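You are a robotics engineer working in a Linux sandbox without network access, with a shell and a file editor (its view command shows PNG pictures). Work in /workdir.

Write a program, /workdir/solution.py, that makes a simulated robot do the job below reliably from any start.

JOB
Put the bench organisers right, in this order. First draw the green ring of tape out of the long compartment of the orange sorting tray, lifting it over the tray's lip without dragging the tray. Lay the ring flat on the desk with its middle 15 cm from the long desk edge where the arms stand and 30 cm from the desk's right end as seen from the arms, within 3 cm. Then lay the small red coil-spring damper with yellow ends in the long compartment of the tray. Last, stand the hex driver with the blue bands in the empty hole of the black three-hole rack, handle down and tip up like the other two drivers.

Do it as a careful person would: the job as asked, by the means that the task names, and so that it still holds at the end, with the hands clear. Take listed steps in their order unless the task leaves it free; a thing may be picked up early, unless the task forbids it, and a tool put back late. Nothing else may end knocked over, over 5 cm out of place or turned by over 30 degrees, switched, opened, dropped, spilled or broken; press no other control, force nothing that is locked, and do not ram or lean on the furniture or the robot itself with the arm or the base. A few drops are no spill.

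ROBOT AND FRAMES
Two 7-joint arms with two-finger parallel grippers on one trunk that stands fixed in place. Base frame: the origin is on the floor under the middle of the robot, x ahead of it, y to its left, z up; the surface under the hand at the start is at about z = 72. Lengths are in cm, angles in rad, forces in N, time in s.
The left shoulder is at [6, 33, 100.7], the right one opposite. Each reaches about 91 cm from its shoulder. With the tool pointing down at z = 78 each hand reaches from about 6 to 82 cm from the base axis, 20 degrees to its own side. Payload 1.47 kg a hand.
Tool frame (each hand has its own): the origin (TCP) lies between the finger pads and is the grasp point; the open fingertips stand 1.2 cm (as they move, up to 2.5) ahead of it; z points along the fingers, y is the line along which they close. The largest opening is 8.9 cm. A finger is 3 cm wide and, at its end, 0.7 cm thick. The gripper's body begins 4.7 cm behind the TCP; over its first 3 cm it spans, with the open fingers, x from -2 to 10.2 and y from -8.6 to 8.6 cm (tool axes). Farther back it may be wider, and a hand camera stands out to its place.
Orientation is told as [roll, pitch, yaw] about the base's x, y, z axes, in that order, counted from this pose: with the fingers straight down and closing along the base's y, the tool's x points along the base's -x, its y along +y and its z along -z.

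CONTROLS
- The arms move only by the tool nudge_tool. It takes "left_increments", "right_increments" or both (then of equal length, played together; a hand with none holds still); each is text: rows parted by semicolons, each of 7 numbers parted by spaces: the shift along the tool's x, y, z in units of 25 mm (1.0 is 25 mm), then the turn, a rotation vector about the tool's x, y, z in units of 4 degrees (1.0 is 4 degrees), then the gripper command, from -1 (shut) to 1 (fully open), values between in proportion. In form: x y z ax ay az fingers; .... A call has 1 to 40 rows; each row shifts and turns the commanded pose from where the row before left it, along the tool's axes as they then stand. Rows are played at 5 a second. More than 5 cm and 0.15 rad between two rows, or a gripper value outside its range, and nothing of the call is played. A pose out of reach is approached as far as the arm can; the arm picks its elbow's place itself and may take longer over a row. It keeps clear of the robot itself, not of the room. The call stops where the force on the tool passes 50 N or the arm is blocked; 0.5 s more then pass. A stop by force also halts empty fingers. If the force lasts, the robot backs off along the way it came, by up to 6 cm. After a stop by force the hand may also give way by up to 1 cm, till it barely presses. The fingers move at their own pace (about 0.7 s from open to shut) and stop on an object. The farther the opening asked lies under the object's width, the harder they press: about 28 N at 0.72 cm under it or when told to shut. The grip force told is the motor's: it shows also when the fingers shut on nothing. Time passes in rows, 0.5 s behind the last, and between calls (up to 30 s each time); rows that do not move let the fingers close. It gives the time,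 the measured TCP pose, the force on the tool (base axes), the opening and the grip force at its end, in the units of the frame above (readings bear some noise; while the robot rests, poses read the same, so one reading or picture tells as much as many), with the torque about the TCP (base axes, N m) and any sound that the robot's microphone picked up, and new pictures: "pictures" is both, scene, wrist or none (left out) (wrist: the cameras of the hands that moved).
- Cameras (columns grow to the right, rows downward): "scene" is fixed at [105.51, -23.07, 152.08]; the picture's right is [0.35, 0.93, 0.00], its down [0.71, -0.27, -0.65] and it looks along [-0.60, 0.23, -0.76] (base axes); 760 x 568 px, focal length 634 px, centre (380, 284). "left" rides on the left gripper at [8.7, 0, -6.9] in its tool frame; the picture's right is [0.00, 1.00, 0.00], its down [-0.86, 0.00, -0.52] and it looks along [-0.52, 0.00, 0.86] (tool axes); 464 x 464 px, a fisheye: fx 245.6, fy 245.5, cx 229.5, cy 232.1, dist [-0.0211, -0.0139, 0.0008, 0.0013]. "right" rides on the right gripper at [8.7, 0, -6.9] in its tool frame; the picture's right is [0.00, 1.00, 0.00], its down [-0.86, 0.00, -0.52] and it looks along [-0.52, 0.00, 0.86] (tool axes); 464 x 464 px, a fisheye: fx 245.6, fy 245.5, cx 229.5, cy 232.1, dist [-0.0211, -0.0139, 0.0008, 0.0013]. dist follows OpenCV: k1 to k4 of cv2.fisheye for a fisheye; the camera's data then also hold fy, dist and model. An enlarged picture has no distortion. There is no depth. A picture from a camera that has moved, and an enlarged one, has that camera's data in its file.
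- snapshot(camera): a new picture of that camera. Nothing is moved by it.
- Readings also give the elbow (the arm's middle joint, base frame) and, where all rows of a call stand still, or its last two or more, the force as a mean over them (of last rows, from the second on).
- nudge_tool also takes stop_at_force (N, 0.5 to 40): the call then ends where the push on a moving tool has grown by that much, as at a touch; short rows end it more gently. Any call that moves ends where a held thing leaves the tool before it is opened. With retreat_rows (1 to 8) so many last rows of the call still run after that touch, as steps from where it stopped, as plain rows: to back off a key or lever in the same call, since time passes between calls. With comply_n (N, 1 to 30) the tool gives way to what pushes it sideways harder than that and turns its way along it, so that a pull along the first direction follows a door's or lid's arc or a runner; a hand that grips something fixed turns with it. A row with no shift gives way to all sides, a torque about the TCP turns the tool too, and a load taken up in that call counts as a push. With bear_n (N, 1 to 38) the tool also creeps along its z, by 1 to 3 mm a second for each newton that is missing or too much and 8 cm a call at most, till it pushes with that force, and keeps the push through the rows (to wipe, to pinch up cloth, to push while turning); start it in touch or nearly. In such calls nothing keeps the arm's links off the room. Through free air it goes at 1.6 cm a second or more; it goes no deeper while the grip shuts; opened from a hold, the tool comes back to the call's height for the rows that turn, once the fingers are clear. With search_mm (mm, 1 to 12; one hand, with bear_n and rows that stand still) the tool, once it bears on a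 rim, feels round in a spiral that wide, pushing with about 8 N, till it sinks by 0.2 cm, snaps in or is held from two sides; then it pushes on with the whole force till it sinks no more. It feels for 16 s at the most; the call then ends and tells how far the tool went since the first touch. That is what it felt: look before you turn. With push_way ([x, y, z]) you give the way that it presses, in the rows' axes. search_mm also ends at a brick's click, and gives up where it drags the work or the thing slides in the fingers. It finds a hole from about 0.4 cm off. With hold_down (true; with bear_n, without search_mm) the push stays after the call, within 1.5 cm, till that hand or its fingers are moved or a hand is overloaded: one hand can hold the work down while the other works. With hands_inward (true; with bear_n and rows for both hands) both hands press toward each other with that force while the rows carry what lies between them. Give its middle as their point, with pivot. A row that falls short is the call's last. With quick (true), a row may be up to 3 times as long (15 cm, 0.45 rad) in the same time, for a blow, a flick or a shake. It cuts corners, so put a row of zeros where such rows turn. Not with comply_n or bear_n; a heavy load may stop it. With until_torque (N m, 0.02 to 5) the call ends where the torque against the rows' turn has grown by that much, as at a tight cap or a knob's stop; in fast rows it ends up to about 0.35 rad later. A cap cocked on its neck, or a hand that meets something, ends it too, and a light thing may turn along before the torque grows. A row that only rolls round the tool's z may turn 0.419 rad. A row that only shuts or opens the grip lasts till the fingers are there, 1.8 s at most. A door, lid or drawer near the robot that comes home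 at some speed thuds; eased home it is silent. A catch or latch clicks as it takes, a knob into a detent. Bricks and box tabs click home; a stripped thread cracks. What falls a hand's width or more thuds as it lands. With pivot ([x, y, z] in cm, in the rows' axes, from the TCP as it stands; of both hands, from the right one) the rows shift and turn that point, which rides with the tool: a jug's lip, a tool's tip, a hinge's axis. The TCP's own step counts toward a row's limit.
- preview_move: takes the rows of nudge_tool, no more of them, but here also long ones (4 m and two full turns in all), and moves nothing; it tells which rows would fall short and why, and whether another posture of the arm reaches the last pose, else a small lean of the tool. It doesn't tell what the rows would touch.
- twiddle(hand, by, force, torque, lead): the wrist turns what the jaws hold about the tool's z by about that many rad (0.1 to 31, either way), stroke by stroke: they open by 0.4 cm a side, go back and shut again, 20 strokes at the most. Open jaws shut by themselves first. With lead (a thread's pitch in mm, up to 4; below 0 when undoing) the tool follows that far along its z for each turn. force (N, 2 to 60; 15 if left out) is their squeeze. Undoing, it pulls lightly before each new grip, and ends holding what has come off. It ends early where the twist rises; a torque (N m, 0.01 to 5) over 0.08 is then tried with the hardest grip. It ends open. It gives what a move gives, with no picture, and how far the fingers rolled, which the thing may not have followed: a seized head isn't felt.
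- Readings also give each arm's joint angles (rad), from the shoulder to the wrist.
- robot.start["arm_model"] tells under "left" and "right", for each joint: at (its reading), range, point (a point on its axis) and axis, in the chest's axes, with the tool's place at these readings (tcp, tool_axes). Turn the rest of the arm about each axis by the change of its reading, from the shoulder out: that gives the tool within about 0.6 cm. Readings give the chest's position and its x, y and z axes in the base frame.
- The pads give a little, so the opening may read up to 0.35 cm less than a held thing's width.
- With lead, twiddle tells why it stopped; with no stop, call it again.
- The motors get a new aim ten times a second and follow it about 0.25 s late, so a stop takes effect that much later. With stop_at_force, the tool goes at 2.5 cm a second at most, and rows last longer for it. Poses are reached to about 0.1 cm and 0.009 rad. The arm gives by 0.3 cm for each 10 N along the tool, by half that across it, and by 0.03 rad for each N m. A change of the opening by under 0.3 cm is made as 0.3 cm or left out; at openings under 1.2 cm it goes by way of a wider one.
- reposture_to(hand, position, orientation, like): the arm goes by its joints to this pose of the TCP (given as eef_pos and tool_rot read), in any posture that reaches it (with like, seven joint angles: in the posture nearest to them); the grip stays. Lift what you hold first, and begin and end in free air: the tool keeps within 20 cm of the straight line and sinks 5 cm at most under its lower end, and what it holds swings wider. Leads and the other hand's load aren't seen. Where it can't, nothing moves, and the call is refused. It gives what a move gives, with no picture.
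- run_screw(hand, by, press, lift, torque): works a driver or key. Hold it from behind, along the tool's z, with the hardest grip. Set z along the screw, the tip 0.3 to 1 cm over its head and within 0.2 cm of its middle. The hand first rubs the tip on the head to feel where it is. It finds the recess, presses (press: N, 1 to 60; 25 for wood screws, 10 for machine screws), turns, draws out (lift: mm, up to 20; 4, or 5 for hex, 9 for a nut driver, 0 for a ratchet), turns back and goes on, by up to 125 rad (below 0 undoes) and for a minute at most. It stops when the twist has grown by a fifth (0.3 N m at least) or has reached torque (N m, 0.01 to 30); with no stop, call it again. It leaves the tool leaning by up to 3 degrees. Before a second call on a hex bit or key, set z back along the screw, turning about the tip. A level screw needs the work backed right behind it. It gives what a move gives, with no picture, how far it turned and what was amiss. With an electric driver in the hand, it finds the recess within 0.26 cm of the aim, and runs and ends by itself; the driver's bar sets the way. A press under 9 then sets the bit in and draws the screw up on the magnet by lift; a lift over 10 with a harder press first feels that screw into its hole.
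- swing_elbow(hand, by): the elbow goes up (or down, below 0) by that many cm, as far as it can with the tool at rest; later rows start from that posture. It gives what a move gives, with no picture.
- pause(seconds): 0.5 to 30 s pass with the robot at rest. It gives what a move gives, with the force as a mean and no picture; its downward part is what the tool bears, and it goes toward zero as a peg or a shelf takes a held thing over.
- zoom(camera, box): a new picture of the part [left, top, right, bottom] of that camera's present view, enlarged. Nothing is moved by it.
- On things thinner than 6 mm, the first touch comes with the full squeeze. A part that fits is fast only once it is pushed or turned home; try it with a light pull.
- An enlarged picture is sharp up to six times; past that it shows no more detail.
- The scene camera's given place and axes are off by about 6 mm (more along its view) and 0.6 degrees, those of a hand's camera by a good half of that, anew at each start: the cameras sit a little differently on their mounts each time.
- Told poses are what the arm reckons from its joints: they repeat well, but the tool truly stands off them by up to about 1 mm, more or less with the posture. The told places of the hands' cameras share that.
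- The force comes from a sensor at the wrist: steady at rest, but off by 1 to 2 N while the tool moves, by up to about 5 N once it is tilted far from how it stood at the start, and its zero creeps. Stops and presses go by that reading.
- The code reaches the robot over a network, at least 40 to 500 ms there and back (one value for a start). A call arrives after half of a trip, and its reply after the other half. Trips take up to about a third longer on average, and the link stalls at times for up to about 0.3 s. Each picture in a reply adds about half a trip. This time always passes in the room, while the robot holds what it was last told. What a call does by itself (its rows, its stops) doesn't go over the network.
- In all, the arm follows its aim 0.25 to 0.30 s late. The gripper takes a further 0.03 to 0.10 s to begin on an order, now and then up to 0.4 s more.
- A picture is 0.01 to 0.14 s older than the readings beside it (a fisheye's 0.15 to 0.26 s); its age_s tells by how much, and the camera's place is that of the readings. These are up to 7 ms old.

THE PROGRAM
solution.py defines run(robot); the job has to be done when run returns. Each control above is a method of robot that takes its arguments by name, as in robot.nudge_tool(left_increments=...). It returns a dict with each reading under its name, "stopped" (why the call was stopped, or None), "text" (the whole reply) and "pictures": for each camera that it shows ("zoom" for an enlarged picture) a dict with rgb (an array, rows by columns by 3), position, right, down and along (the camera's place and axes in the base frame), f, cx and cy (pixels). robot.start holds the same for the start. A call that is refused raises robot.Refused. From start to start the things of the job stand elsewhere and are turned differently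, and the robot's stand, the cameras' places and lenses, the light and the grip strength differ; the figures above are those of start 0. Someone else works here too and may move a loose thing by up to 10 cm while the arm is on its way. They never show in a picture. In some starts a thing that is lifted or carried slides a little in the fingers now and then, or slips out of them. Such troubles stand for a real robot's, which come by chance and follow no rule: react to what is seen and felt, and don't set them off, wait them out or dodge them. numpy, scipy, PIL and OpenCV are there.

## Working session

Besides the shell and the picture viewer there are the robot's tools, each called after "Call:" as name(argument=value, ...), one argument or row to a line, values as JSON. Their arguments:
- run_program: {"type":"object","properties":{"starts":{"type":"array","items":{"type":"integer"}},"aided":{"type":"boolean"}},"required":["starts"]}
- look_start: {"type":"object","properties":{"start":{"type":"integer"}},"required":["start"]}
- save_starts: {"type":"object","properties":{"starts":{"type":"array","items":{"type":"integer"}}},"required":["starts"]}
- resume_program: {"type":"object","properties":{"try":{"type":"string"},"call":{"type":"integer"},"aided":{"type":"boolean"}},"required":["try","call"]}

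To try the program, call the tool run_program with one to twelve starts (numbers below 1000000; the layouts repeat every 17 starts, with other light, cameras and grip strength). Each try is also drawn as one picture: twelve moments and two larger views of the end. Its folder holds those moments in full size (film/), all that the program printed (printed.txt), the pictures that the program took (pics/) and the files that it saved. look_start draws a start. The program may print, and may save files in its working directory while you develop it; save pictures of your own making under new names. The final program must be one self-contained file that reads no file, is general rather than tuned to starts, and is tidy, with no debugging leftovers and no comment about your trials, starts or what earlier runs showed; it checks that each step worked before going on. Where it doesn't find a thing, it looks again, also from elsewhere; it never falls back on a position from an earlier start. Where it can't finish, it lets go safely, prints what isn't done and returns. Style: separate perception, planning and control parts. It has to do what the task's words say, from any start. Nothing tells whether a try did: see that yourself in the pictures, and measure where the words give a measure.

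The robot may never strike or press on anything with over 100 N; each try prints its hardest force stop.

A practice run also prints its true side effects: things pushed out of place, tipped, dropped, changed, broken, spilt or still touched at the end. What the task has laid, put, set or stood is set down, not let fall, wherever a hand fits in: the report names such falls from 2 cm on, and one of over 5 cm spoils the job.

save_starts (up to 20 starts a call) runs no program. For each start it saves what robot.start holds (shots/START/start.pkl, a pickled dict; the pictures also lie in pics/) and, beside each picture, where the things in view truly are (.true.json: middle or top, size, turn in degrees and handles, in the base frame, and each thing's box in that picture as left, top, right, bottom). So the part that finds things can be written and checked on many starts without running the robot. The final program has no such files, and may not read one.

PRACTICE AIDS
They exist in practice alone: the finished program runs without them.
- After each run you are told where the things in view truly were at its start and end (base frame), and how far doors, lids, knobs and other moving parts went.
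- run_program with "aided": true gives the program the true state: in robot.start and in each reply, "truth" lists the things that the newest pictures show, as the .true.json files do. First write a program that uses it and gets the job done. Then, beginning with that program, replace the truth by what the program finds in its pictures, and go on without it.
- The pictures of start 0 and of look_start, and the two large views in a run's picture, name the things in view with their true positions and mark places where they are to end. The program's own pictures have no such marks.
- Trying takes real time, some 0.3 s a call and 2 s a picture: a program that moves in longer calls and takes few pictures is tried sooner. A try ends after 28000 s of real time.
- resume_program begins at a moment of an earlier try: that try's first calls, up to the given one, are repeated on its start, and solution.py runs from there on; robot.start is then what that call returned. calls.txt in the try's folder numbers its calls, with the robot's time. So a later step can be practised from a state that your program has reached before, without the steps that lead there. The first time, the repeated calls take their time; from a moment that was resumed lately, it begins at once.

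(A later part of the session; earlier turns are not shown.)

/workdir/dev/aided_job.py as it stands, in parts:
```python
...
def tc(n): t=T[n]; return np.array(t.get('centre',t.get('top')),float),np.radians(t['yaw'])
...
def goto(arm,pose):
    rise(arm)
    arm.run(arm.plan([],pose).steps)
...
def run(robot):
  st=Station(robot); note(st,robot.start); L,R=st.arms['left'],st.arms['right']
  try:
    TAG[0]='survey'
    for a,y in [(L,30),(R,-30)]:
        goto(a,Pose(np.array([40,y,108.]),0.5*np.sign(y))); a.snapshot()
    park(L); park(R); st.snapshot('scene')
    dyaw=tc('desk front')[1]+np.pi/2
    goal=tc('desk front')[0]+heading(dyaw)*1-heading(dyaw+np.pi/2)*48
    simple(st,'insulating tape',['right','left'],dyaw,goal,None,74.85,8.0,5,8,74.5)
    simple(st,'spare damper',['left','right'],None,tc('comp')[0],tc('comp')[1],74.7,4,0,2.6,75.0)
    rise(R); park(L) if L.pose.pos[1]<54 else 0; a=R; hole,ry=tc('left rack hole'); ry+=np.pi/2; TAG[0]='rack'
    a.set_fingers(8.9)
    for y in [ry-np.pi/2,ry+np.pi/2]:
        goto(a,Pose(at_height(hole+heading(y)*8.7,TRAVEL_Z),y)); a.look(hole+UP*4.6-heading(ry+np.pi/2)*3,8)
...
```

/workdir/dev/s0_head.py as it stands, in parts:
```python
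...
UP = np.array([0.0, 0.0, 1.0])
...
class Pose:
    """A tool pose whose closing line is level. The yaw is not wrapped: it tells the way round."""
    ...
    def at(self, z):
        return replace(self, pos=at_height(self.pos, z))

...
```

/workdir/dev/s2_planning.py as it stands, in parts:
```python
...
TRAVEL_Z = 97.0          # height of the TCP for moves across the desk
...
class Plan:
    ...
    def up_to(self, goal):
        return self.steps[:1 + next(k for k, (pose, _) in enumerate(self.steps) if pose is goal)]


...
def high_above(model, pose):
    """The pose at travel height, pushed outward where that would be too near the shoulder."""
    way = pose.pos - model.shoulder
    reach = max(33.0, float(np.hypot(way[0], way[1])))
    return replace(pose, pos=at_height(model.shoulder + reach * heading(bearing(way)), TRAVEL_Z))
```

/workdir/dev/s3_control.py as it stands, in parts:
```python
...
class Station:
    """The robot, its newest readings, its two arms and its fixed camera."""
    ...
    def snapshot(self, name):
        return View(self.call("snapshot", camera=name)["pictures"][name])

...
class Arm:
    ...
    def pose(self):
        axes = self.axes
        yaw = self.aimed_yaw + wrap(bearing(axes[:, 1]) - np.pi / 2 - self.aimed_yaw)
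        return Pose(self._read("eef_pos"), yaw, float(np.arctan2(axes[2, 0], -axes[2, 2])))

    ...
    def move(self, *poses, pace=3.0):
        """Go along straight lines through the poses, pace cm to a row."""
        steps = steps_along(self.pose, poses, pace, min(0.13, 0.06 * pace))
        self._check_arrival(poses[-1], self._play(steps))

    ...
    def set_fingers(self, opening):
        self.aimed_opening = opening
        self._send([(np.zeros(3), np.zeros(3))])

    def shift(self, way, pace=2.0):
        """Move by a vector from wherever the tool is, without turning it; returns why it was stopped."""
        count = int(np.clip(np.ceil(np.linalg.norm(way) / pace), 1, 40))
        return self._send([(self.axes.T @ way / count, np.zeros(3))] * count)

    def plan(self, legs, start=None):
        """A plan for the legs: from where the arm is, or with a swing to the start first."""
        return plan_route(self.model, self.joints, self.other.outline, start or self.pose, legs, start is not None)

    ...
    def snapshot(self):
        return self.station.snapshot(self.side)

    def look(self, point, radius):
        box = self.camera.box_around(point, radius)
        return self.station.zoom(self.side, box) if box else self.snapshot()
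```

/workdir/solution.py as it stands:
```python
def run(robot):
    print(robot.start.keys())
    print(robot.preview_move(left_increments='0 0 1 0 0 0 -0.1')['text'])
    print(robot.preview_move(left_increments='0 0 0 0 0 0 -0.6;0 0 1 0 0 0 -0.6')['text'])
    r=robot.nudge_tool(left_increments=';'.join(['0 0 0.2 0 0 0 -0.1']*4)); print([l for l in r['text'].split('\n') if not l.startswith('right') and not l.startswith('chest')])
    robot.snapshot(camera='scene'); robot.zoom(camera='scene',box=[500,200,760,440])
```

```bash
cd /workdir && cat > dev/probe5.py <<'E'
class View:
    def __init__(s,p): s.p=p
def rise(arm):
    if arm.pose.pos[2]<84: arm.shift(UP*(84-arm.pose.pos[2]))
    if arm.pose.pos[2]<TRAVEL_Z-1: arm.shift(high_above(arm.model,arm.pose).pos-arm.pose.pos,3)
def run(robot):
    st=Station(robot); L,R=st.arms['left'],st.arms['right']
    R.run(R.plan([],Pose(np.array([32,-55,104.]),-0.8)).steps)
    a=L
    for x,y,yaw,pitch,w in [(23.6,32.3,106,0,4),(23.6,32.3,-74,0,4),(23.6,32.3,106,0,2.6),(23.6,12,90,0,4),(21,12,90,0,4),(21,12,0,0,4),(21,12,180,0,4),(23.6,32.3,0,0,4),(23.6,32.3,180,0,4),(23.6,50,90,0,4)]:
        g=Pose(np.array([x,y,75.0]),np.radians(yaw),np.radians(pitch)); s=high_above(a.model,g)
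        try:
            pl=a.plan([(g.at(82),0),(g,0)],s)
            if not pl: print(x,y,yaw,'no plan'); continue
            a.aimed_opening=8.9; a.run(pl.up_to(s)); a.set_fingers(w); a.move(g.at(82)); a.move(g,pace=1); print(x,y,yaw,w,'ok',np.round(a.joints,2),round(pl.cost,2))
        except Setback as e: print(x,y,yaw,w,str(e)[25:110],a.pose.pos,np.round(a.joints,2),round(pl.cost,2))
        rise(a)
E
cat dev/s0_head.py dev/s1a_camera.py dev/s2_planning.py dev/s3_control.py dev/probe5.py > solution.py; python3 -c "
import pickle,numpy as np
s=pickle.load(open('shots/0/start.pkl','rb'));print(s.keys());print(s['arm_model']['left'])"
```

```text
dict_keys(['stopped', 'text', 't', 'left_eef_pos', 'left_tool_rot', 'left_ft_force', 'left_wrist_torque', 'left_width', 'left_finger_force', 'left_joint angles', 'left_elbow', 'right_eef_pos', 'right_tool_rot', 'right_ft_force', 'right_wrist_torque', 'right_width', 'right_finger_force', 'right_joint angles', 'right_elbow', 'chest position', 'chest axes', 'pictures', 'arm_model'])
{'at': [-0.47857, 0.48834, 0.93515, 1.64899, -0.41574, 1.21545, -2.59304], 'range': [[-3.05433, 3.05433], [-2.02458, 2.05949], [-3.05433, 3.05433], [-0.05236, 3.15905], [-3.05433, 3.05433], [-1.65806, 3.10669], [-3.05433, 3.05433]], 'point': [[6.0, 33.0, 0.0], [6.0, 33.0, 0.0], [18.2, 39.33, 25.88], [22.59, 36.85, 24.41], [53.74, 21.51, 19.19], [53.74, 21.51, 19.19], [60.25, 17.55, 9.5]], 'axis': [[0.0, 0.0, -1.0], [-0.4605, 0.8877, 0.0], [-0.4164, -0.216, -0.8831], [0.3574, 0.8543, -0.3775], [-0.8009, 0.4882, 0.3467], [0.521, 0.8536, 0.0015], [-0.0019, -0.0006, 1.0]], 'slides': [False, False, False, False, False, False, False], 'tcp': [60.28, 17.56, -5.47], 'tool_axes': [[-1.0, -0.0005, -0.0019], [-0.0005, 1.0, 0.0006], [0.0019, 0.0006, -1.0]]}
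```

Call:
run_program(
  starts=[0],
  aided=true,
)

```text
start 0: the program ran to its end; ended at 152 s after 75 calls; force stops 0; side effects: none; picture: runs/008_start0/film.png
truly, at the start (base frame, cm): insulating tape middle [43.7, 5.0, 73.3], turned -90.0 degrees; desk front top [37.0, 33.0, 72.0], turned -90.0 degrees; spare damper middle [49.5, 36.5, 72.7], turned -115.0 degrees; sorting tray top [43.7, 5.0, 72.4], turned -90.0 degrees; blue banded hex driver middle [35.4, -27.0, 72.8], turned -90.0 degrees; left rack hole top [68.0, -33.8, 72.4], turned -90.0 degrees; charger mode dial middle [69.2, 16.4, 77.0], turned to 35.0 degrees (shut -35.0, open 35.0); charger start button middle [69.2, 13.1, 76.2], slid to -0.0 (shut 0.0, open 0.2); balance board middle [63.5, 22.5, 72.8], turned -90.0 degrees; battery charger middle [72.0, 18.0, 74.6], turned -90.0 degrees; wheel nut middle [58.4, 27.6, 72.7], turned -30.0 degrees; wheel nut middle [56.6, 27.6, 72.7], turned -70.0 degrees; balance board lead middle [66.4, 26.3, 72.4]; parts dish middle [57.5, 28.4, 72.8], turned -90.0 degrees; cell checker middle [58.0, 6.0, 73.2], turned -98.0 degrees; wheel nut middle [58.4, 29.3, 72.7], turned -50.0 degrees
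truly, at the end (base frame, cm): insulating tape middle [43.7, 5.0, 73.3], turned -90.0 degrees; desk front top [37.0, 33.0, 72.0], turned -90.0 degrees; spare damper middle [49.5, 36.5, 72.7], turned -115.0 degrees; sorting tray top [43.7, 5.0, 72.4], turned -90.0 degrees; blue banded hex driver middle [35.4, -27.0, 72.8], turned -90.0 degrees; left rack hole top [68.0, -33.8, 72.4], turned -90.0 degrees; large sealing ring middle [58.6, 61.3, 72.9], turned -90.0 degrees; small sealing ring middle [60.9, 61.5, 73.0], turned -89.0 degrees; motor mount middle [60.0, 68.1, 73.2], turned -110.0 degrees; socket spanner middle [62.1, 64.7, 73.2], turned -125.0 degrees; foam tape pad middle [60.5, 72.9, 73.2], turned -118.0 degrees; bag zip strip middle [66.1, 53.5, 72.5], turned -90.0 degrees; pinion gear middle [66.5, 65.0, 73.2], turned -90.0 degrees; wheel nut middle [56.6, 29.3, 72.7], turned -90.0 degrees
truly, parts that move: charger mode dial turns from -35 (shut) to 35 (open) degrees: 35 at the start, 35 to 35 on the way, 35 at the end; charger start button slides from 0 (shut) to 2 (open) mm: -0 at the start, -0 to -0 on the way, -0 at the end
23.6 32.3 106 4 ok [-1.88 -0.18  1.72  2.8  -2.61 -0.36  1.19] 1.37
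23.6 32.3 -74 4 ok [-1.8  -0.23  1.6   2.82 -2.48 -0.38 -2.11] 1.4
23.6 32.3 106 2.6 ok [-1.92 -0.17  1.77  2.79 -2.65 -0.35  1.24] 1.25
23.6 12 90 4 ok [-1.32 -0.55  1.95  2.52 -2.18 -0.63  1.4 ] 0.2
21 12 90 4 ok [-1.26 -0.46  1.97  2.56 -2.27 -0.56  1.54] 0.17
21 12 0 4 ok [-0.96  1.07  1.56  2.87 -1.44  1.09 -1.26] 0.27
21 12 180 4 ok [-0.94  1.18  1.54  2.86 -1.48  1.19  1.89] 0.18
23.6 32.3 0 no plan
23.6 32.3 180 4 ok [-1.84 -0.23  1.64  2.82 -2.49 -0.38  2.33] 1.31
23.6 50 90 4 ok [ 0.41 -1.34 -1.6   2.9  -1.54  1.35 -1.4 ] 0.38
```

```bash
cd /workdir && python3 - <<'E'
import re
p='dev/s2_planning.py'; s=open(p).read()
s=s.replace('''    """The pose at travel height, pushed outward where that would be too near the shoulder."""
    way = pose.pos - model.shoulder
    reach = max(33.0, float(np.hypot(way[0], way[1])))''','''    """The pose at travel height, shifted where that would be too near the shoulder or too far from it."""
    way = pose.pos - model.shoulder
    reach = float(np.clip(np.hypot(way[0], way[1]), 33.0, 62.0))''')
open(p,'w').write(s)
p='dev/aided_job.py'; s=open(p).read()
s=s.replace("import pickle\n","import pickle,builtins\nLOG=open('log.txt','w')\ndef print(*a): builtins.print(*a,file=LOG,flush=True)\n")
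s=s.replace("""    for a,y in [(L,30),(R,-30)]:
        goto(a,Pose(np.array([40,y,108.]),0.5*np.sign(y))); a.snapshot()
""","""    for a,y in ([(L,22),(R,-22)] if R.pose.pos[1]<-L.pose.pos[1] else [(R,-22),(L,22)]):
        goto(a,Pose(np.array([38,y,108.]),0.)); a.snapshot()
    for a,n,r in [(L,'spare damper',9),(R,'blue banded hex driver',12),(R,'left rack hole',12),(L,'comp',14)]:
        if n in T: TAG[0]='check '+n; a.look(tc(n)[0]+UP*(6 if 'rack' in n else 0),r)
    TAG[0]='survey'
""")
open(p,'w').write(s)
E
cat dev/s0_head.py dev/s1a_camera.py dev/s2_planning.py dev/s3_control.py dev/aided_job.py > solution.py
```

```text
(no output)
```

Call:
run_program(
  starts=[18,19,21,22,23,24,25,26],
  aided=true,
)

```text
start 18: the program crashed; ended at 14 s after 14 calls; force stops 0; side effects: none; picture: runs/009_start18/film.png
truly, at the start (base frame, cm): insulating tape middle [43.7, 10.0, 73.3], turned -90.0 degrees; desk front top [37.0, 38.0, 72.0], turned -90.0 degrees; spare damper middle [25.4, 7.7, 72.7], turned -61.0 degrees; sorting tray top [43.7, 10.0, 72.4], turned -90.0 degrees; blue banded hex driver middle [35.4, -22.0, 72.8], turned -90.0 degrees; left rack hole top [68.0, -28.8, 72.4], turned -90.0 degrees; sponge middle [58.0, -1.0, 73.6]; cell checker middle [58.0, 11.0, 73.2], turned -98.0 degrees; measuring cup middle [67.5, 2.5, 75.0], turned -90.0 degrees; sorting tray middle [40.0, 10.0, 73.1], turned -90.0 degrees; ball bearing middle [38.0, 7.2, 72.6], turned -90.0 degrees; charger start button middle [69.2, 18.1, 76.2], slid to -0.0 (shut 0.0, open 0.2); rod end middle [38.1, 13.5, 72.6], turned -100.0 degrees; rod end middle [37.5, 12.1, 72.6], turned -15.0 degrees; ball bearing middle [36.0, 5.7, 72.6],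 turned -90.0 degrees; ball bearing middle [35.0, 8.0, 72.6], turned -90.0 degrees
truly, at the end (base frame, cm): insulating tape middle [43.7, 10.0, 73.3], turned -90.0 degrees; desk front top [37.0, 38.0, 72.0], turned -90.0 degrees; spare damper middle [25.4, 7.7, 72.7], turned -61.0 degrees; sorting tray top [43.7, 10.0, 72.4], turned -90.0 degrees; blue banded hex driver middle [35.4, -22.0, 72.8], turned -90.0 degrees; left rack hole top [68.0, -28.8, 72.4], turned -90.0 degrees; large sealing ring middle [58.6, 66.3, 72.9], turned -90.0 degrees; wheel nut middle [56.6, 34.3, 72.7], turned -90.0 degrees
truly, parts that move: charger start button slides from 0 (shut) to 2 (open) mm: -0 at the start, -0 to -0 on the way, -0 at the end
Traceback (most recent call last):
  File "solution.py", line 586, in run
    simple(st,'insulating tape',['right','left'],dyaw,goal,None,74.85,8.0,5,8,74.5)
    ~~~~~~^^^^^^^^^^^^^^^^^^^^^^^^^^^^^^^^^^^^^^^^^^^^^^^^^^^^^^^^^^^^^^^^^^^^^^^^^
  File "solution.py", line 563, in simple
    a.run(a.plan(l,s).up_to(s)); TAG[0]=name+' high'; a.look(c,10)
          ^^^^^^^^^^^^^^^^^
AttributeError: 'NoneType' object has no attribute 'up_to'

start 19: the program ran to its end; ended at 142 s after 100 calls; force stops 0; side effects: none; picture: runs/009_start19/film.png
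truly, at the start (base frame, cm): insulating tape middle [43.7, 10.0, 73.3], turned -90.0 degrees; desk front top [37.0, 38.0, 72.0], turned -90.0 degrees; spare damper middle [37.1, 52.1, 72.7], turned -93.0 degrees; sorting tray top [43.7, 10.0, 72.4], turned -90.0 degrees; blue banded hex driver middle [35.4, -22.0, 72.8], turned -90.0 degrees; left rack hole top [68.0, -28.8, 72.4], turned -90.0 degrees; bottle cap middle [67.5, -19.0, 82.7], turned -90.0 degrees; shock oil bottle middle [67.5, -19.0, 77.6], turned -90.0 degrees; dusting brush middle [58.0, -20.0, 72.8], turned -82.0 degrees; red banded hex driver middle [68.0, -32.0, 80.8], turned -90.0 degrees; cleaning toothbrush middle [53.5, -20.0, 72.8], turned -87.0 degrees; silver banded hex driver middle [68.0, -35.2, 80.8], turned -90.0 degrees; driver rack middle [68.0, -32.0, 74.5], turned -90.0 degrees; kitchen scale tare button middle [73.4, -15.5, 73.9], slid to -0.0 (shut 0.0, open 0.2); wheel nut middle [56.6, 32.6, 72.7], turned -70.0 degrees; rod end middle [38.1, 13.5, 72.6], turned -100.0 degrees
truly, at the end (base frame, cm): insulating tape middle [37.9, -10.1, 72.9], turned -91.0 degrees; desk front top [37.0, 38.0, 72.0], turned -90.0 degrees; spare damper middle [43.7, 10.0, 73.1], turned -90.0 degrees; sorting tray top [43.7, 10.0, 72.4], turned -90.0 degrees; blue banded hex driver middle [43.0, -17.0, 72.8], turned -91.0 degrees; left rack hole top [68.0, -28.8, 72.4], turned -90.0 degrees; bottle cap middle [67.5, -19.0, 82.7], turned -90.0 degrees; red banded hex driver middle [68.0, -32.0, 80.8], turned -88.0 degrees; silver banded hex driver middle [68.0, -35.2, 80.8], turned -90.0 degrees; shock oil bottle middle [67.5, -19.0, 77.6], turned -90.0 degrees; driver rack middle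 [68.0, -32.0, 74.5], turned -90.0 degrees; dusting brush middle [58.0, -20.0, 72.8], turned -82.0 degrees; cleaning toothbrush middle [53.5, -20.0, 72.8], turned -87.0 degrees; kitchen scale tare button middle [73.4, -15.5, 73.9], slid to -0.0 (shut 0.0, open 0.2); sponge middle [58.0, -1.0, 73.6]; kitchen scale middle [82.0, -10.0, 72.9], turned -90.0 degrees
truly, parts that move: kitchen scale tare button slides from 0 (shut) to 2 (open) mm: -0 at the start, -0 to -0 on the way, -0 at the end; charger mode dial turns from -35 (shut) to 35 (open) degrees: 35 at the start, 35 to 35 on the way, 35 at the end; charger start button slides from 0 (shut) to 2 (open) mm: -0 at the start, -0 to -0 on the way, -0 at the end

start 21: the program ran to its end; ended at 107 s after 72 calls; force stops 0; side effects: none; picture: runs/009_start21/film.png
truly, at the start (base frame, cm): insulating tape middle [38.7, 10.0, 73.3], turned -90.0 degrees; desk front top [32.0, 38.0, 72.0], turned -90.0 degrees; spare damper middle [41.0, 36.1, 72.7], turned -95.0 degrees; sorting tray top [38.7, 10.0, 72.4], turned -90.0 degrees; blue banded hex driver middle [30.4, -22.0, 72.8], turned -90.0 degrees; left rack hole top [63.0, -28.8, 72.4], turned -90.0 degrees; bottle cap middle [62.5, -19.0, 82.7], turned -90.0 degrees; shock oil bottle middle [62.5, -19.0, 77.6], turned -90.0 degrees; red banded hex driver middle [63.0, -32.0, 80.8], turned -90.0 degrees; silver banded hex driver middle [63.0, -35.2, 80.8], turned -90.0 degrees; driver rack middle [63.0, -32.0, 74.5], turned -90.0 degrees; dusting brush middle [53.0, -20.0, 72.8], turned -82.0 degrees; kitchen scale tare button middle [68.4, -15.5, 73.9], slid to -0.0 (shut 0.0, open 0.2); cleaning toothbrush middle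 [48.5, -20.0, 72.8], turned -87.0 degrees; cell checker middle [53.0, 11.0, 73.2], turned -98.0 degrees; sorting tray middle [35.0, 10.0, 73.1], turned -90.0 degrees
truly, at the end (base frame, cm): insulating tape middle [33.1, -10.0, 72.9], turned -90.0 degrees; desk front top [32.0, 38.0, 72.0], turned -90.0 degrees; spare damper middle [38.7, 10.0, 73.1], turned -90.0 degrees; sorting tray top [38.7, 10.0, 72.4], turned -90.0 degrees; blue banded hex driver middle [30.4, -22.0, 72.8], turned -90.0 degrees; left rack hole top [63.0, -28.8, 72.4], turned -90.0 degrees; cleaning toothbrush middle [48.5, -20.0, 72.8], turned -87.0 degrees; dusting brush middle [53.0, -20.0, 72.8], turned -82.0 degrees; ball bearing middle [31.0, 5.7, 72.6], turned -90.0 degrees; ball bearing middle [33.0, 7.2, 72.6], turned -90.0 degrees; ball bearing middle [30.0, 8.0, 72.6], turned -90.0 degrees; sponge middle [53.0, -1.0, 73.6]; shock oil bottle middle [62.5, -19.0, 77.6], turned -90.0 degrees; sorting tray middle [35.0, 10.0, 73.1], turned -90.0 degrees; bottle cap middle [62.5, -19.0, 82.7], turned -90.0 degrees; red banded hex driver middle [63.0, -32.0, 80.8], turned -90.0 degrees
truly, parts that move: kitchen scale tare button slides from 0 (shut) to 2 (open) mm: -0 at the start, -0 to -0 on the way, -0 at the end; charger mode dial turns from -35 (shut) to 35 (open) degrees: 35 at the start, 35 to 35 on the way, 35 at the end; charger start button slides from 0 (shut) to 2 (open) mm: -0 at the start, -0 to -0 on the way, -0 at the end

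start 22: the program ran to its end; ended at 117 s after 91 calls; force stops 0; side effects: driver blue is still touched; picture: runs/009_start22/film.png
truly, at the start (base frame, cm): insulating tape middle [43.7, 15.0, 73.3], turned -90.0 degrees; desk front top [37.0, 43.0, 72.0], turned -90.0 degrees; spare damper middle [42.1, 28.4, 72.7], turned 107.0 degrees; sorting tray top [43.7, 15.0, 72.4], turned -90.0 degrees; blue banded hex driver middle [35.4, -17.0, 72.8], turned -90.0 degrees; left rack hole top [68.0, -23.8, 72.4], turned -90.0 degrees; cell checker middle [58.0, 16.0, 73.2], turned -98.0 degrees; sorting tray middle [40.0, 15.0, 73.1], turned -90.0 degrees; rod end middle [38.1, 18.5, 72.6], turned -100.0 degrees; rod end middle [37.5, 17.1, 72.6], turned -15.0 degrees; charger mode dial middle [69.2, 26.4, 77.0], turned to 35.0 degrees (shut -35.0, open 35.0); ball bearing middle [38.0, 12.2, 72.6], turned -90.0 degrees; charger start button middle [69.2, 23.1, 76.2], slid to -0.0 (shut 0.0, open 0.2); rod end middle [35.2, 19.0, 72.6], turned -70.0 degrees; ball bearing middle [35.0, 13.0, 72.6], turned -90.0 degrees; ball bearing middle [36.0, 10.7, 72.6], turned -90.0 degrees
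truly, at the end (base frame, cm): insulating tape middle [38.0, -4.9, 72.9], turned -90.0 degrees; desk front top [37.0, 43.0, 72.0], turned -90.0 degrees; spare damper middle [43.7, 15.1, 73.1], turned 90.0 degrees; sorting tray top [43.7, 15.0, 72.4], turned -90.0 degrees; blue banded hex driver middle [68.0, -23.9, 85.4], turned 90.0 degrees; left rack hole top [68.0, -23.8, 72.4], turned -90.0 degrees; red banded hex driver middle [68.0, -27.0, 80.8], turned -90.0 degrees; bottle cap middle [67.5, -14.0, 82.7], turned -90.0 degrees; silver banded hex driver middle [68.0, -30.2, 80.8], turned -90.0 degrees; driver rack middle [68.0, -27.0, 74.5], turned -90.0 degrees; shock oil bottle middle [67.5, -14.0, 77.6], turned -90.0 degrees; dusting brush middle [58.0, -15.0, 72.8], turned -82.0 degrees; kitchen scale tare button middle [73.4, -10.5, 73.9], slid to -0.0 (shut 0.0, open 0.2); cleaning toothbrush middle [53.5, -15.0, 72.8], turned -87.0 degrees; kitchen scale middle [82.0, -5.0, 72.9], turned -90.0 degrees; sponge middle [58.0, 4.0, 73.6]
truly, parts that move: charger mode dial turns from -35 (shut) to 35 (open) degrees: 35 at the start, 35 to 35 on the way, 35 at the end; charger start button slides from 0 (shut) to 2 (open) mm: -0 at the start, -0 to -0 on the way, -0 at the end; kitchen scale tare button slides from 0 (shut) to 2 (open) mm: -0 at the start, -0 to -0 on the way, -0 at the end

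start 23: the program ran to its end; ended at 105 s after 75 calls; force stops 0; side effects: none; picture: runs/009_start23/film.png
truly, at the start (base frame, cm): insulating tape middle [38.7, 10.0, 73.3], turned -90.0 degrees; desk front top [32.0, 38.0, 72.0], turned -90.0 degrees; spare damper middle [40.3, 25.9, 72.7], turned 19.0 degrees; sorting tray top [38.7, 10.0, 72.4], turned -90.0 degrees; blue banded hex driver middle [30.4, -22.0, 72.8], turned -90.0 degrees; left rack hole top [63.0, -28.8, 72.4], turned -90.0 degrees; bottle cap middle [62.5, -19.0, 82.7], turned -90.0 degrees; red banded hex driver middle [63.0, -32.0, 80.8], turned -90.0 degrees; silver banded hex driver middle [63.0, -35.2, 80.8], turned -90.0 degrees; driver rack middle [63.0, -32.0, 74.5], turned -90.0 degrees; shock oil bottle middle [62.5, -19.0, 77.6], turned -90.0 degrees; dusting brush middle [53.0, -20.0, 72.8], turned -82.0 degrees; cleaning toothbrush middle [48.5, -20.0, 72.8], turned -87.0 degrees; cell checker middle [53.0, 11.0, 73.2], turned -98.0 degrees; kitchen scale tare button middle [68.4, -15.5, 73.9], slid to -0.0 (shut 0.0, open 0.2); sorting tray middle [35.0, 10.0, 73.1], turned -90.0 degrees
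truly, at the end (base frame, cm): insulating tape middle [33.0, -10.0, 72.9], turned -90.0 degrees; desk front top [32.0, 38.0, 72.0], turned -90.0 degrees; spare damper middle [38.6, 9.7, 73.1], turned 90.0 degrees; sorting tray top [38.7, 10.0, 72.4], turned -90.0 degrees; blue banded hex driver middle [30.4, -22.0, 72.8], turned -90.0 degrees; left rack hole top [63.0, -28.8, 72.4], turned -90.0 degrees; cleaning toothbrush middle [48.5, -20.0, 72.8], turned -87.0 degrees; dusting brush middle [53.0, -20.0, 72.8], turned -82.0 degrees; ball bearing middle [31.0, 5.7, 72.6], turned -90.0 degrees; ball bearing middle [33.0, 7.2, 72.6], turned -90.0 degrees; ball bearing middle [30.0, 8.0, 72.6], turned -90.0 degrees; sponge middle [53.0, -1.0, 73.6]; shock oil bottle middle [62.5, -19.0, 77.6], turned -90.0 degrees; sorting tray middle [35.0, 10.0, 73.1], turned -90.0 degrees; bottle cap middle [62.5, -19.0, 82.7], turned -90.0 degrees; red banded hex driver middle [63.0, -32.0, 80.8], turned -90.0 degrees
truly, parts that move: kitchen scale tare button slides from 0 (shut) to 2 (open) mm: -0 at the start, -0 to -0 on the way, -0 at the end; charger mode dial turns from -35 (shut) to 35 (open) degrees: 35 at the start, 35 to 35 on the way, 35 at the end; charger start button slides from 0 (shut) to 2 (open) mm: -0 at the start, -0 to -0 on the way, -0 at the end

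start 24: the program ran to its end; ended at 144 s after 102 calls; force stops 0; side effects: none; picture: runs/009_start24/film.png
truly, at the start (base frame, cm): insulating tape middle [38.7, 15.0, 73.3], turned -90.0 degrees; desk front top [32.0, 43.0, 72.0], turned -90.0 degrees; spare damper middle [35.3, 28.8, 72.7], turned 136.0 degrees; sorting tray top [38.7, 15.0, 72.4], turned -90.0 degrees; blue banded hex driver middle [30.4, -17.0, 72.8], turned -90.0 degrees; left rack hole top [63.0, -23.8, 72.4], turned -90.0 degrees; bottle cap middle [62.5, -14.0, 82.7], turned -90.0 degrees; red banded hex driver middle [63.0, -27.0, 80.8], turned -90.0 degrees; silver banded hex driver middle [63.0, -30.2, 80.8], turned -90.0 degrees; driver rack middle [63.0, -27.0, 74.5], turned -90.0 degrees; shock oil bottle middle [62.5, -14.0, 77.6], turned -90.0 degrees; charger mode dial middle [64.2, 26.4, 77.0], turned to 35.0 degrees (shut -35.0, open 35.0); wheel nut middle [51.6, 37.6, 72.7], turned -70.0 degrees; dusting brush middle [53.0, -15.0, 72.8], turned -82.0 degrees; wheel nut middle [53.4, 37.6, 72.7], turned -30.0 degrees; wheel nut middle [51.6, 39.3, 72.7], turned -90.0 degrees
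truly, at the end (base frame, cm): insulating tape middle [33.1, -5.0, 72.9], turned -90.0 degrees; desk front top [32.0, 43.0, 72.0], turned -90.0 degrees; spare damper middle [38.8, 15.1, 73.1], turned 90.0 degrees; sorting tray top [38.7, 15.0, 72.4], turned -90.0 degrees; blue banded hex driver middle [28.3, -26.2, 72.8], turned -86.0 degrees; left rack hole top [63.0, -23.8, 72.4], turned -90.0 degrees; bottle cap middle [62.5, -14.0, 82.7], turned -90.0 degrees; red banded hex driver middle [63.0, -27.0, 80.8], turned -89.0 degrees; silver banded hex driver middle [63.0, -30.2, 80.8], turned -90.0 degrees; shock oil bottle middle [62.5, -14.0, 77.6], turned -90.0 degrees; driver rack middle [63.0, -27.0, 74.5], turned -90.0 degrees; dusting brush middle [53.0, -15.0, 72.8], turned -82.0 degrees; cleaning toothbrush middle [48.5, -15.0, 72.8], turned -87.0 degrees; kitchen scale tare button middle [68.4, -10.5, 73.9], slid to -0.0 (shut 0.0, open 0.2); sponge middle [53.0, 4.0, 73.6]; kitchen scale middle [77.0, -5.0, 72.9], turned -90.0 degrees
truly, parts that move: charger mode dial turns from -35 (shut) to 35 (open) degrees: 35 at the start, 35 to 35 on the way, 35 at the end; charger start button slides from 0 (shut) to 2 (open) mm: -0 at the start, -0 to -0 on the way, -0 at the end; kitchen scale tare button slides from 0 (shut) to 2 (open) mm: -0 at the start, -0 to -0 on the way, -0 at the end

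start 25: the program ran to its end; ended at 107 s after 76 calls; force stops 0; side effects: none; picture: runs/009_start25/film.png
truly, at the start (base frame, cm): insulating tape middle [38.7, 10.0, 73.3], turned -90.0 degrees; desk front top [32.0, 38.0, 72.0], turned -90.0 degrees; spare damper middle [27.5, 29.6, 72.7], turned 133.0 degrees; sorting tray top [38.7, 10.0, 72.4], turned -90.0 degrees; blue banded hex driver middle [30.4, -22.0, 72.8], turned -90.0 degrees; left rack hole top [63.0, -28.8, 72.4], turned -90.0 degrees; silver banded hex driver middle [63.0, -35.2, 80.8], turned -90.0 degrees; red banded hex driver middle [63.0, -32.0, 80.8], turned -90.0 degrees; bottle cap middle [62.5, -19.0, 82.7], turned -90.0 degrees; driver rack middle [63.0, -32.0, 74.5], turned -90.0 degrees; shock oil bottle middle [62.5, -19.0, 77.6], turned -90.0 degrees; dusting brush middle [53.0, -20.0, 72.8], turned -82.0 degrees; cleaning toothbrush middle [48.5, -20.0, 72.8], turned -87.0 degrees; cell checker middle [53.0, 11.0, 73.2], turned -98.0 degrees; sorting tray middle [35.0, 10.0, 73.1], turned -90.0 degrees; rod end middle [33.1, 13.5, 72.6], turned -100.0 degrees
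truly, at the end (base frame, cm): insulating tape middle [33.0, -10.0, 72.9], turned -83.0 degrees; desk front top [32.0, 38.0, 72.0], turned -90.0 degrees; spare damper middle [38.7, 10.0, 73.1], turned 90.0 degrees; sorting tray top [38.7, 10.0, 72.4], turned -90.0 degrees; blue banded hex driver middle [30.2, -21.3, 72.8], turned -95.0 degrees; left rack hole top [63.0, -28.8, 72.4], turned -90.0 degrees; cleaning toothbrush middle [48.5, -20.0, 72.8], turned -87.0 degrees; dusting brush middle [53.0, -20.0, 72.8], turned -82.0 degrees; ball bearing middle [31.0, 5.7, 72.6], turned -90.0 degrees; ball bearing middle [33.0, 7.2, 72.6], turned -90.0 degrees; ball bearing middle [30.0, 8.0, 72.6], turned -90.0 degrees; sponge middle [53.0, -1.0, 73.6]; shock oil bottle middle [62.5, -19.0, 77.6], turned -90.0 degrees; bottle cap middle [62.5, -19.0, 82.7], turned -90.0 degrees; sorting tray middle [35.0, 10.0, 73.1], turned -90.0 degrees; red banded hex driver middle [63.0, -32.0, 80.8], turned -90.0 degrees
truly, parts that move: kitchen scale tare button slides from 0 (shut) to 2 (open) mm: -0 at the start, -0 to -0 on the way, -0 at the end; charger mode dial turns from -35 (shut) to 35 (open) degrees: 35 at the start, 35 to 35 on the way, 35 at the end; charger start button slides from 0 (shut) to 2 (open) mm: -0 at the start, -0 to -0 on the way, -0 at the end

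start 26: the program ran to its end; ended at 123 s after 73 calls; force stops 0; side effects: none; picture: runs/009_start26/film.png
truly, at the start (base frame, cm): insulating tape middle [38.7, 10.0, 73.3], turned -90.0 degrees; desk front top [32.0, 38.0, 72.0], turned -90.0 degrees; spare damper middle [30.1, 23.1, 72.7], turned -154.0 degrees; sorting tray top [38.7, 10.0, 72.4], turned -90.0 degrees; blue banded hex driver middle [30.4, -22.0, 72.8], turned -90.0 degrees; left rack hole top [63.0, -28.8, 72.4], turned -90.0 degrees; bottle cap middle [62.5, -19.0, 82.7], turned -90.0 degrees; shock oil bottle middle [62.5, -19.0, 77.6], turned -90.0 degrees; dusting brush middle [53.0, -20.0, 72.8], turned -82.0 degrees; red banded hex driver middle [63.0, -32.0, 80.8], turned -90.0 degrees; cleaning toothbrush middle [48.5, -20.0, 72.8], turned -87.0 degrees; silver banded hex driver middle [63.0, -35.2, 80.8], turned -90.0 degrees; driver rack middle [63.0, -32.0, 74.5], turned -90.0 degrees; cell checker middle [53.0, 11.0, 73.2], turned -98.0 degrees; sorting tray middle [35.0, 10.0, 73.1], turned -90.0 degrees; sponge middle [53.0, -1.0, 73.6]
truly, at the end (base frame, cm): insulating tape middle [33.0, -10.0, 72.9], turned -90.0 degrees; spare damper middle [38.6, 10.1, 73.1], turned -90.0 degrees; sorting tray top [38.7, 10.0, 72.4], turned -90.0 degrees; blue banded hex driver middle [30.1, -21.9, 72.8], turned -90.0 degrees; left rack hole top [63.0, -28.8, 72.4], turned -90.0 degrees; cleaning toothbrush middle [48.5, -20.0, 72.8], turned -87.0 degrees; dusting brush middle [53.0, -20.0, 72.8], turned -82.0 degrees; ball bearing middle [31.0, 5.7, 72.6], turned -90.0 degrees; ball bearing middle [33.0, 7.2, 72.6], turned -90.0 degrees; ball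 bearing middle [30.0, 8.0, 72.6], turned -90.0 degrees; sponge middle [53.0, -1.0, 73.6]; bottle cap middle [62.5, -19.0, 82.7], turned -90.0 degrees; shock oil bottle middle [62.5, -19.0, 77.6], turned -90.0 degrees; sorting tray middle [35.0, 10.0, 73.1], turned -90.0 degrees; red banded hex driver middle [63.0, -32.0, 80.8], turned -90.0 degrees; driver rack middle [63.0, -32.0, 74.5], turned -90.0 degrees
truly, parts that move: kitchen scale tare button slides from 0 (shut) to 2 (open) mm: -0 at the start, -0 to -0 on the way, -0 at the end; charger mode dial turns from -35 (shut) to 35 (open) degrees: 35 at the start, 35 to 35 on the way, 35 at the end; charger start button slides from 0 (shut) to 2 (open) mm: -0 at the start, -0 to -0 on the way, -0 at the end
```

```bash
cd /workdir && for s in 19 21 22 23 24 25 26; do echo "== $s"; grep -E "^  " runs/009_start$s/log.txt | grep -v "plans" | cut -c1-170 | awk '!/\*held/ || c[$2]++<4' | awk '!/\*moved (insul|spare).*done/' | head -24; done
```

```text
== 19
  *held insulating tape [ 0.1  -0.08  1.51] -90.0 0 6.19 26.9
  *held spare damper [-0.02 -0.01  2.09] -93.0 0 1.37 56.4
  *moved blue banded hex driver [ 35.4 -22.   72.8] -90.0 -> [ 40.4 -18.6  72.8] -91.0 90 driver low 105.1
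  *moved blue banded hex driver [ 40.4 -18.6  72.8] -91.0 -> [ 43.  -17.   72.8] -91.0 90 driver low 108.2
  over [-25.   11.8   0.4] 90
  depth [-0.07       -0.02       -0.91351999]
  *moved red banded hex driver [ 68.  -32.   80.8] -90.0 -> [ 68.1 -32.3  80.8] -89.0 2 driver over 138.0
  *moved red banded hex driver [ 68.1 -32.3  80.8] -89.0 -> [ 68.  -32.   80.8] -88.0 0 driver over 139.9
== 21
  *held insulating tape [-0.02  0.    1.44] -90.0 0 6.19 24.4
  *held spare damper [0.   0.05 1.92] -95.0 1 1.37 55.8
  SETBACK the right arm was stopped: stopped in row 5 (right hand): the arm was blocked (arm near the robot's body); the commanded pose is now the measured one
== 22
  *held insulating tape [-0.03  0.06  1.52] -90.0 0 6.2 21.9
  *held spare damper [-0.07 -0.04  1.94] 107.0 1 1.35 50.3
  *held blue banded hex driver [0.83 0.04 1.89] -90.0 90 1.65 96.3
  over [ 0.   0.  14.4] 3
  depth [ 0.03       -0.05        4.51648001]
  SETBACK rim
== 23
  *held insulating tape [0.01 0.05 1.44] -90.0 0 6.2 24.5
  *held spare damper [0.12 0.   2.06] 19.0 0 1.36 55.6
  SETBACK the right arm was stopped: stopped in row 6 (right hand): the arm was blocked (arm near the robot's body); the commanded pose is now the measured one
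== 24
  *held insulating tape [-0.03 -0.03  1.36] -90.0 0 6.19 26.7
  *held spare damper [-0.02 -0.07  2.  ] 136.0 2 1.35 58.2
  *moved blue banded hex driver [ 30.4 -17.   72.8] -90.0 -> [ 29.  -23.1  72.8] -88.0 90 driver low 104.2
  *moved blue banded hex driver [ 29.  -23.1  72.8] -88.0 -> [ 28.3 -26.2  72.8] -86.0 90 driver low 107.2
  over [-34.7  -2.4   0.4] 90
  depth [ 0.02        0.04       -0.97351999]
== 25
  *held insulating tape [ 0.01 -0.05  1.42] -90.0 0 6.2 23.8
  *moved truck wheel [86.7 66.6 90.4] 21.0 -> [86.6 66.8 85.1] -16.0 0 insulating tape done 42.7
  *held spare damper [0.07 0.01 2.05] 133.0 0 1.36 56.3
  *held spare damper [0.06 0.01 2.43] 90.0 0 1.36 63.4
  *held blue banded hex driver [0.82 0.01 1.86] -90.0 90 1.64 104.8
  *moved blue banded hex driver [ 30.4 -22.   72.8] -90.0 -> [ 30.2 -21.3  72.8] -95.0 90 driver grasp 106.9
  SETBACK the right arm was stopped: stopped in row 6 (right hand): the held thing left the tool; the commanded pose is now the measured one
== 26
  *held insulating tape [0.07 0.01 1.61] -90.0 0 6.2 29.1
  *held spare damper [-0.02  0.02  1.98] -154.0 0 1.36 63.0
  *held blue banded hex driver [ 0.76 -0.04  1.92] -90.0 90 1.64 118.0
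  *moved blue banded hex driver [ 30.4 -22.1  72.8] -90.0 -> [ 30.1 -21.9  72.8] -90.0 90 driver grasp 121.4
  SETBACK the right arm was stopped: stopped in row 6 (right hand): the held thing left the tool; the commanded pose is now the measured one
```

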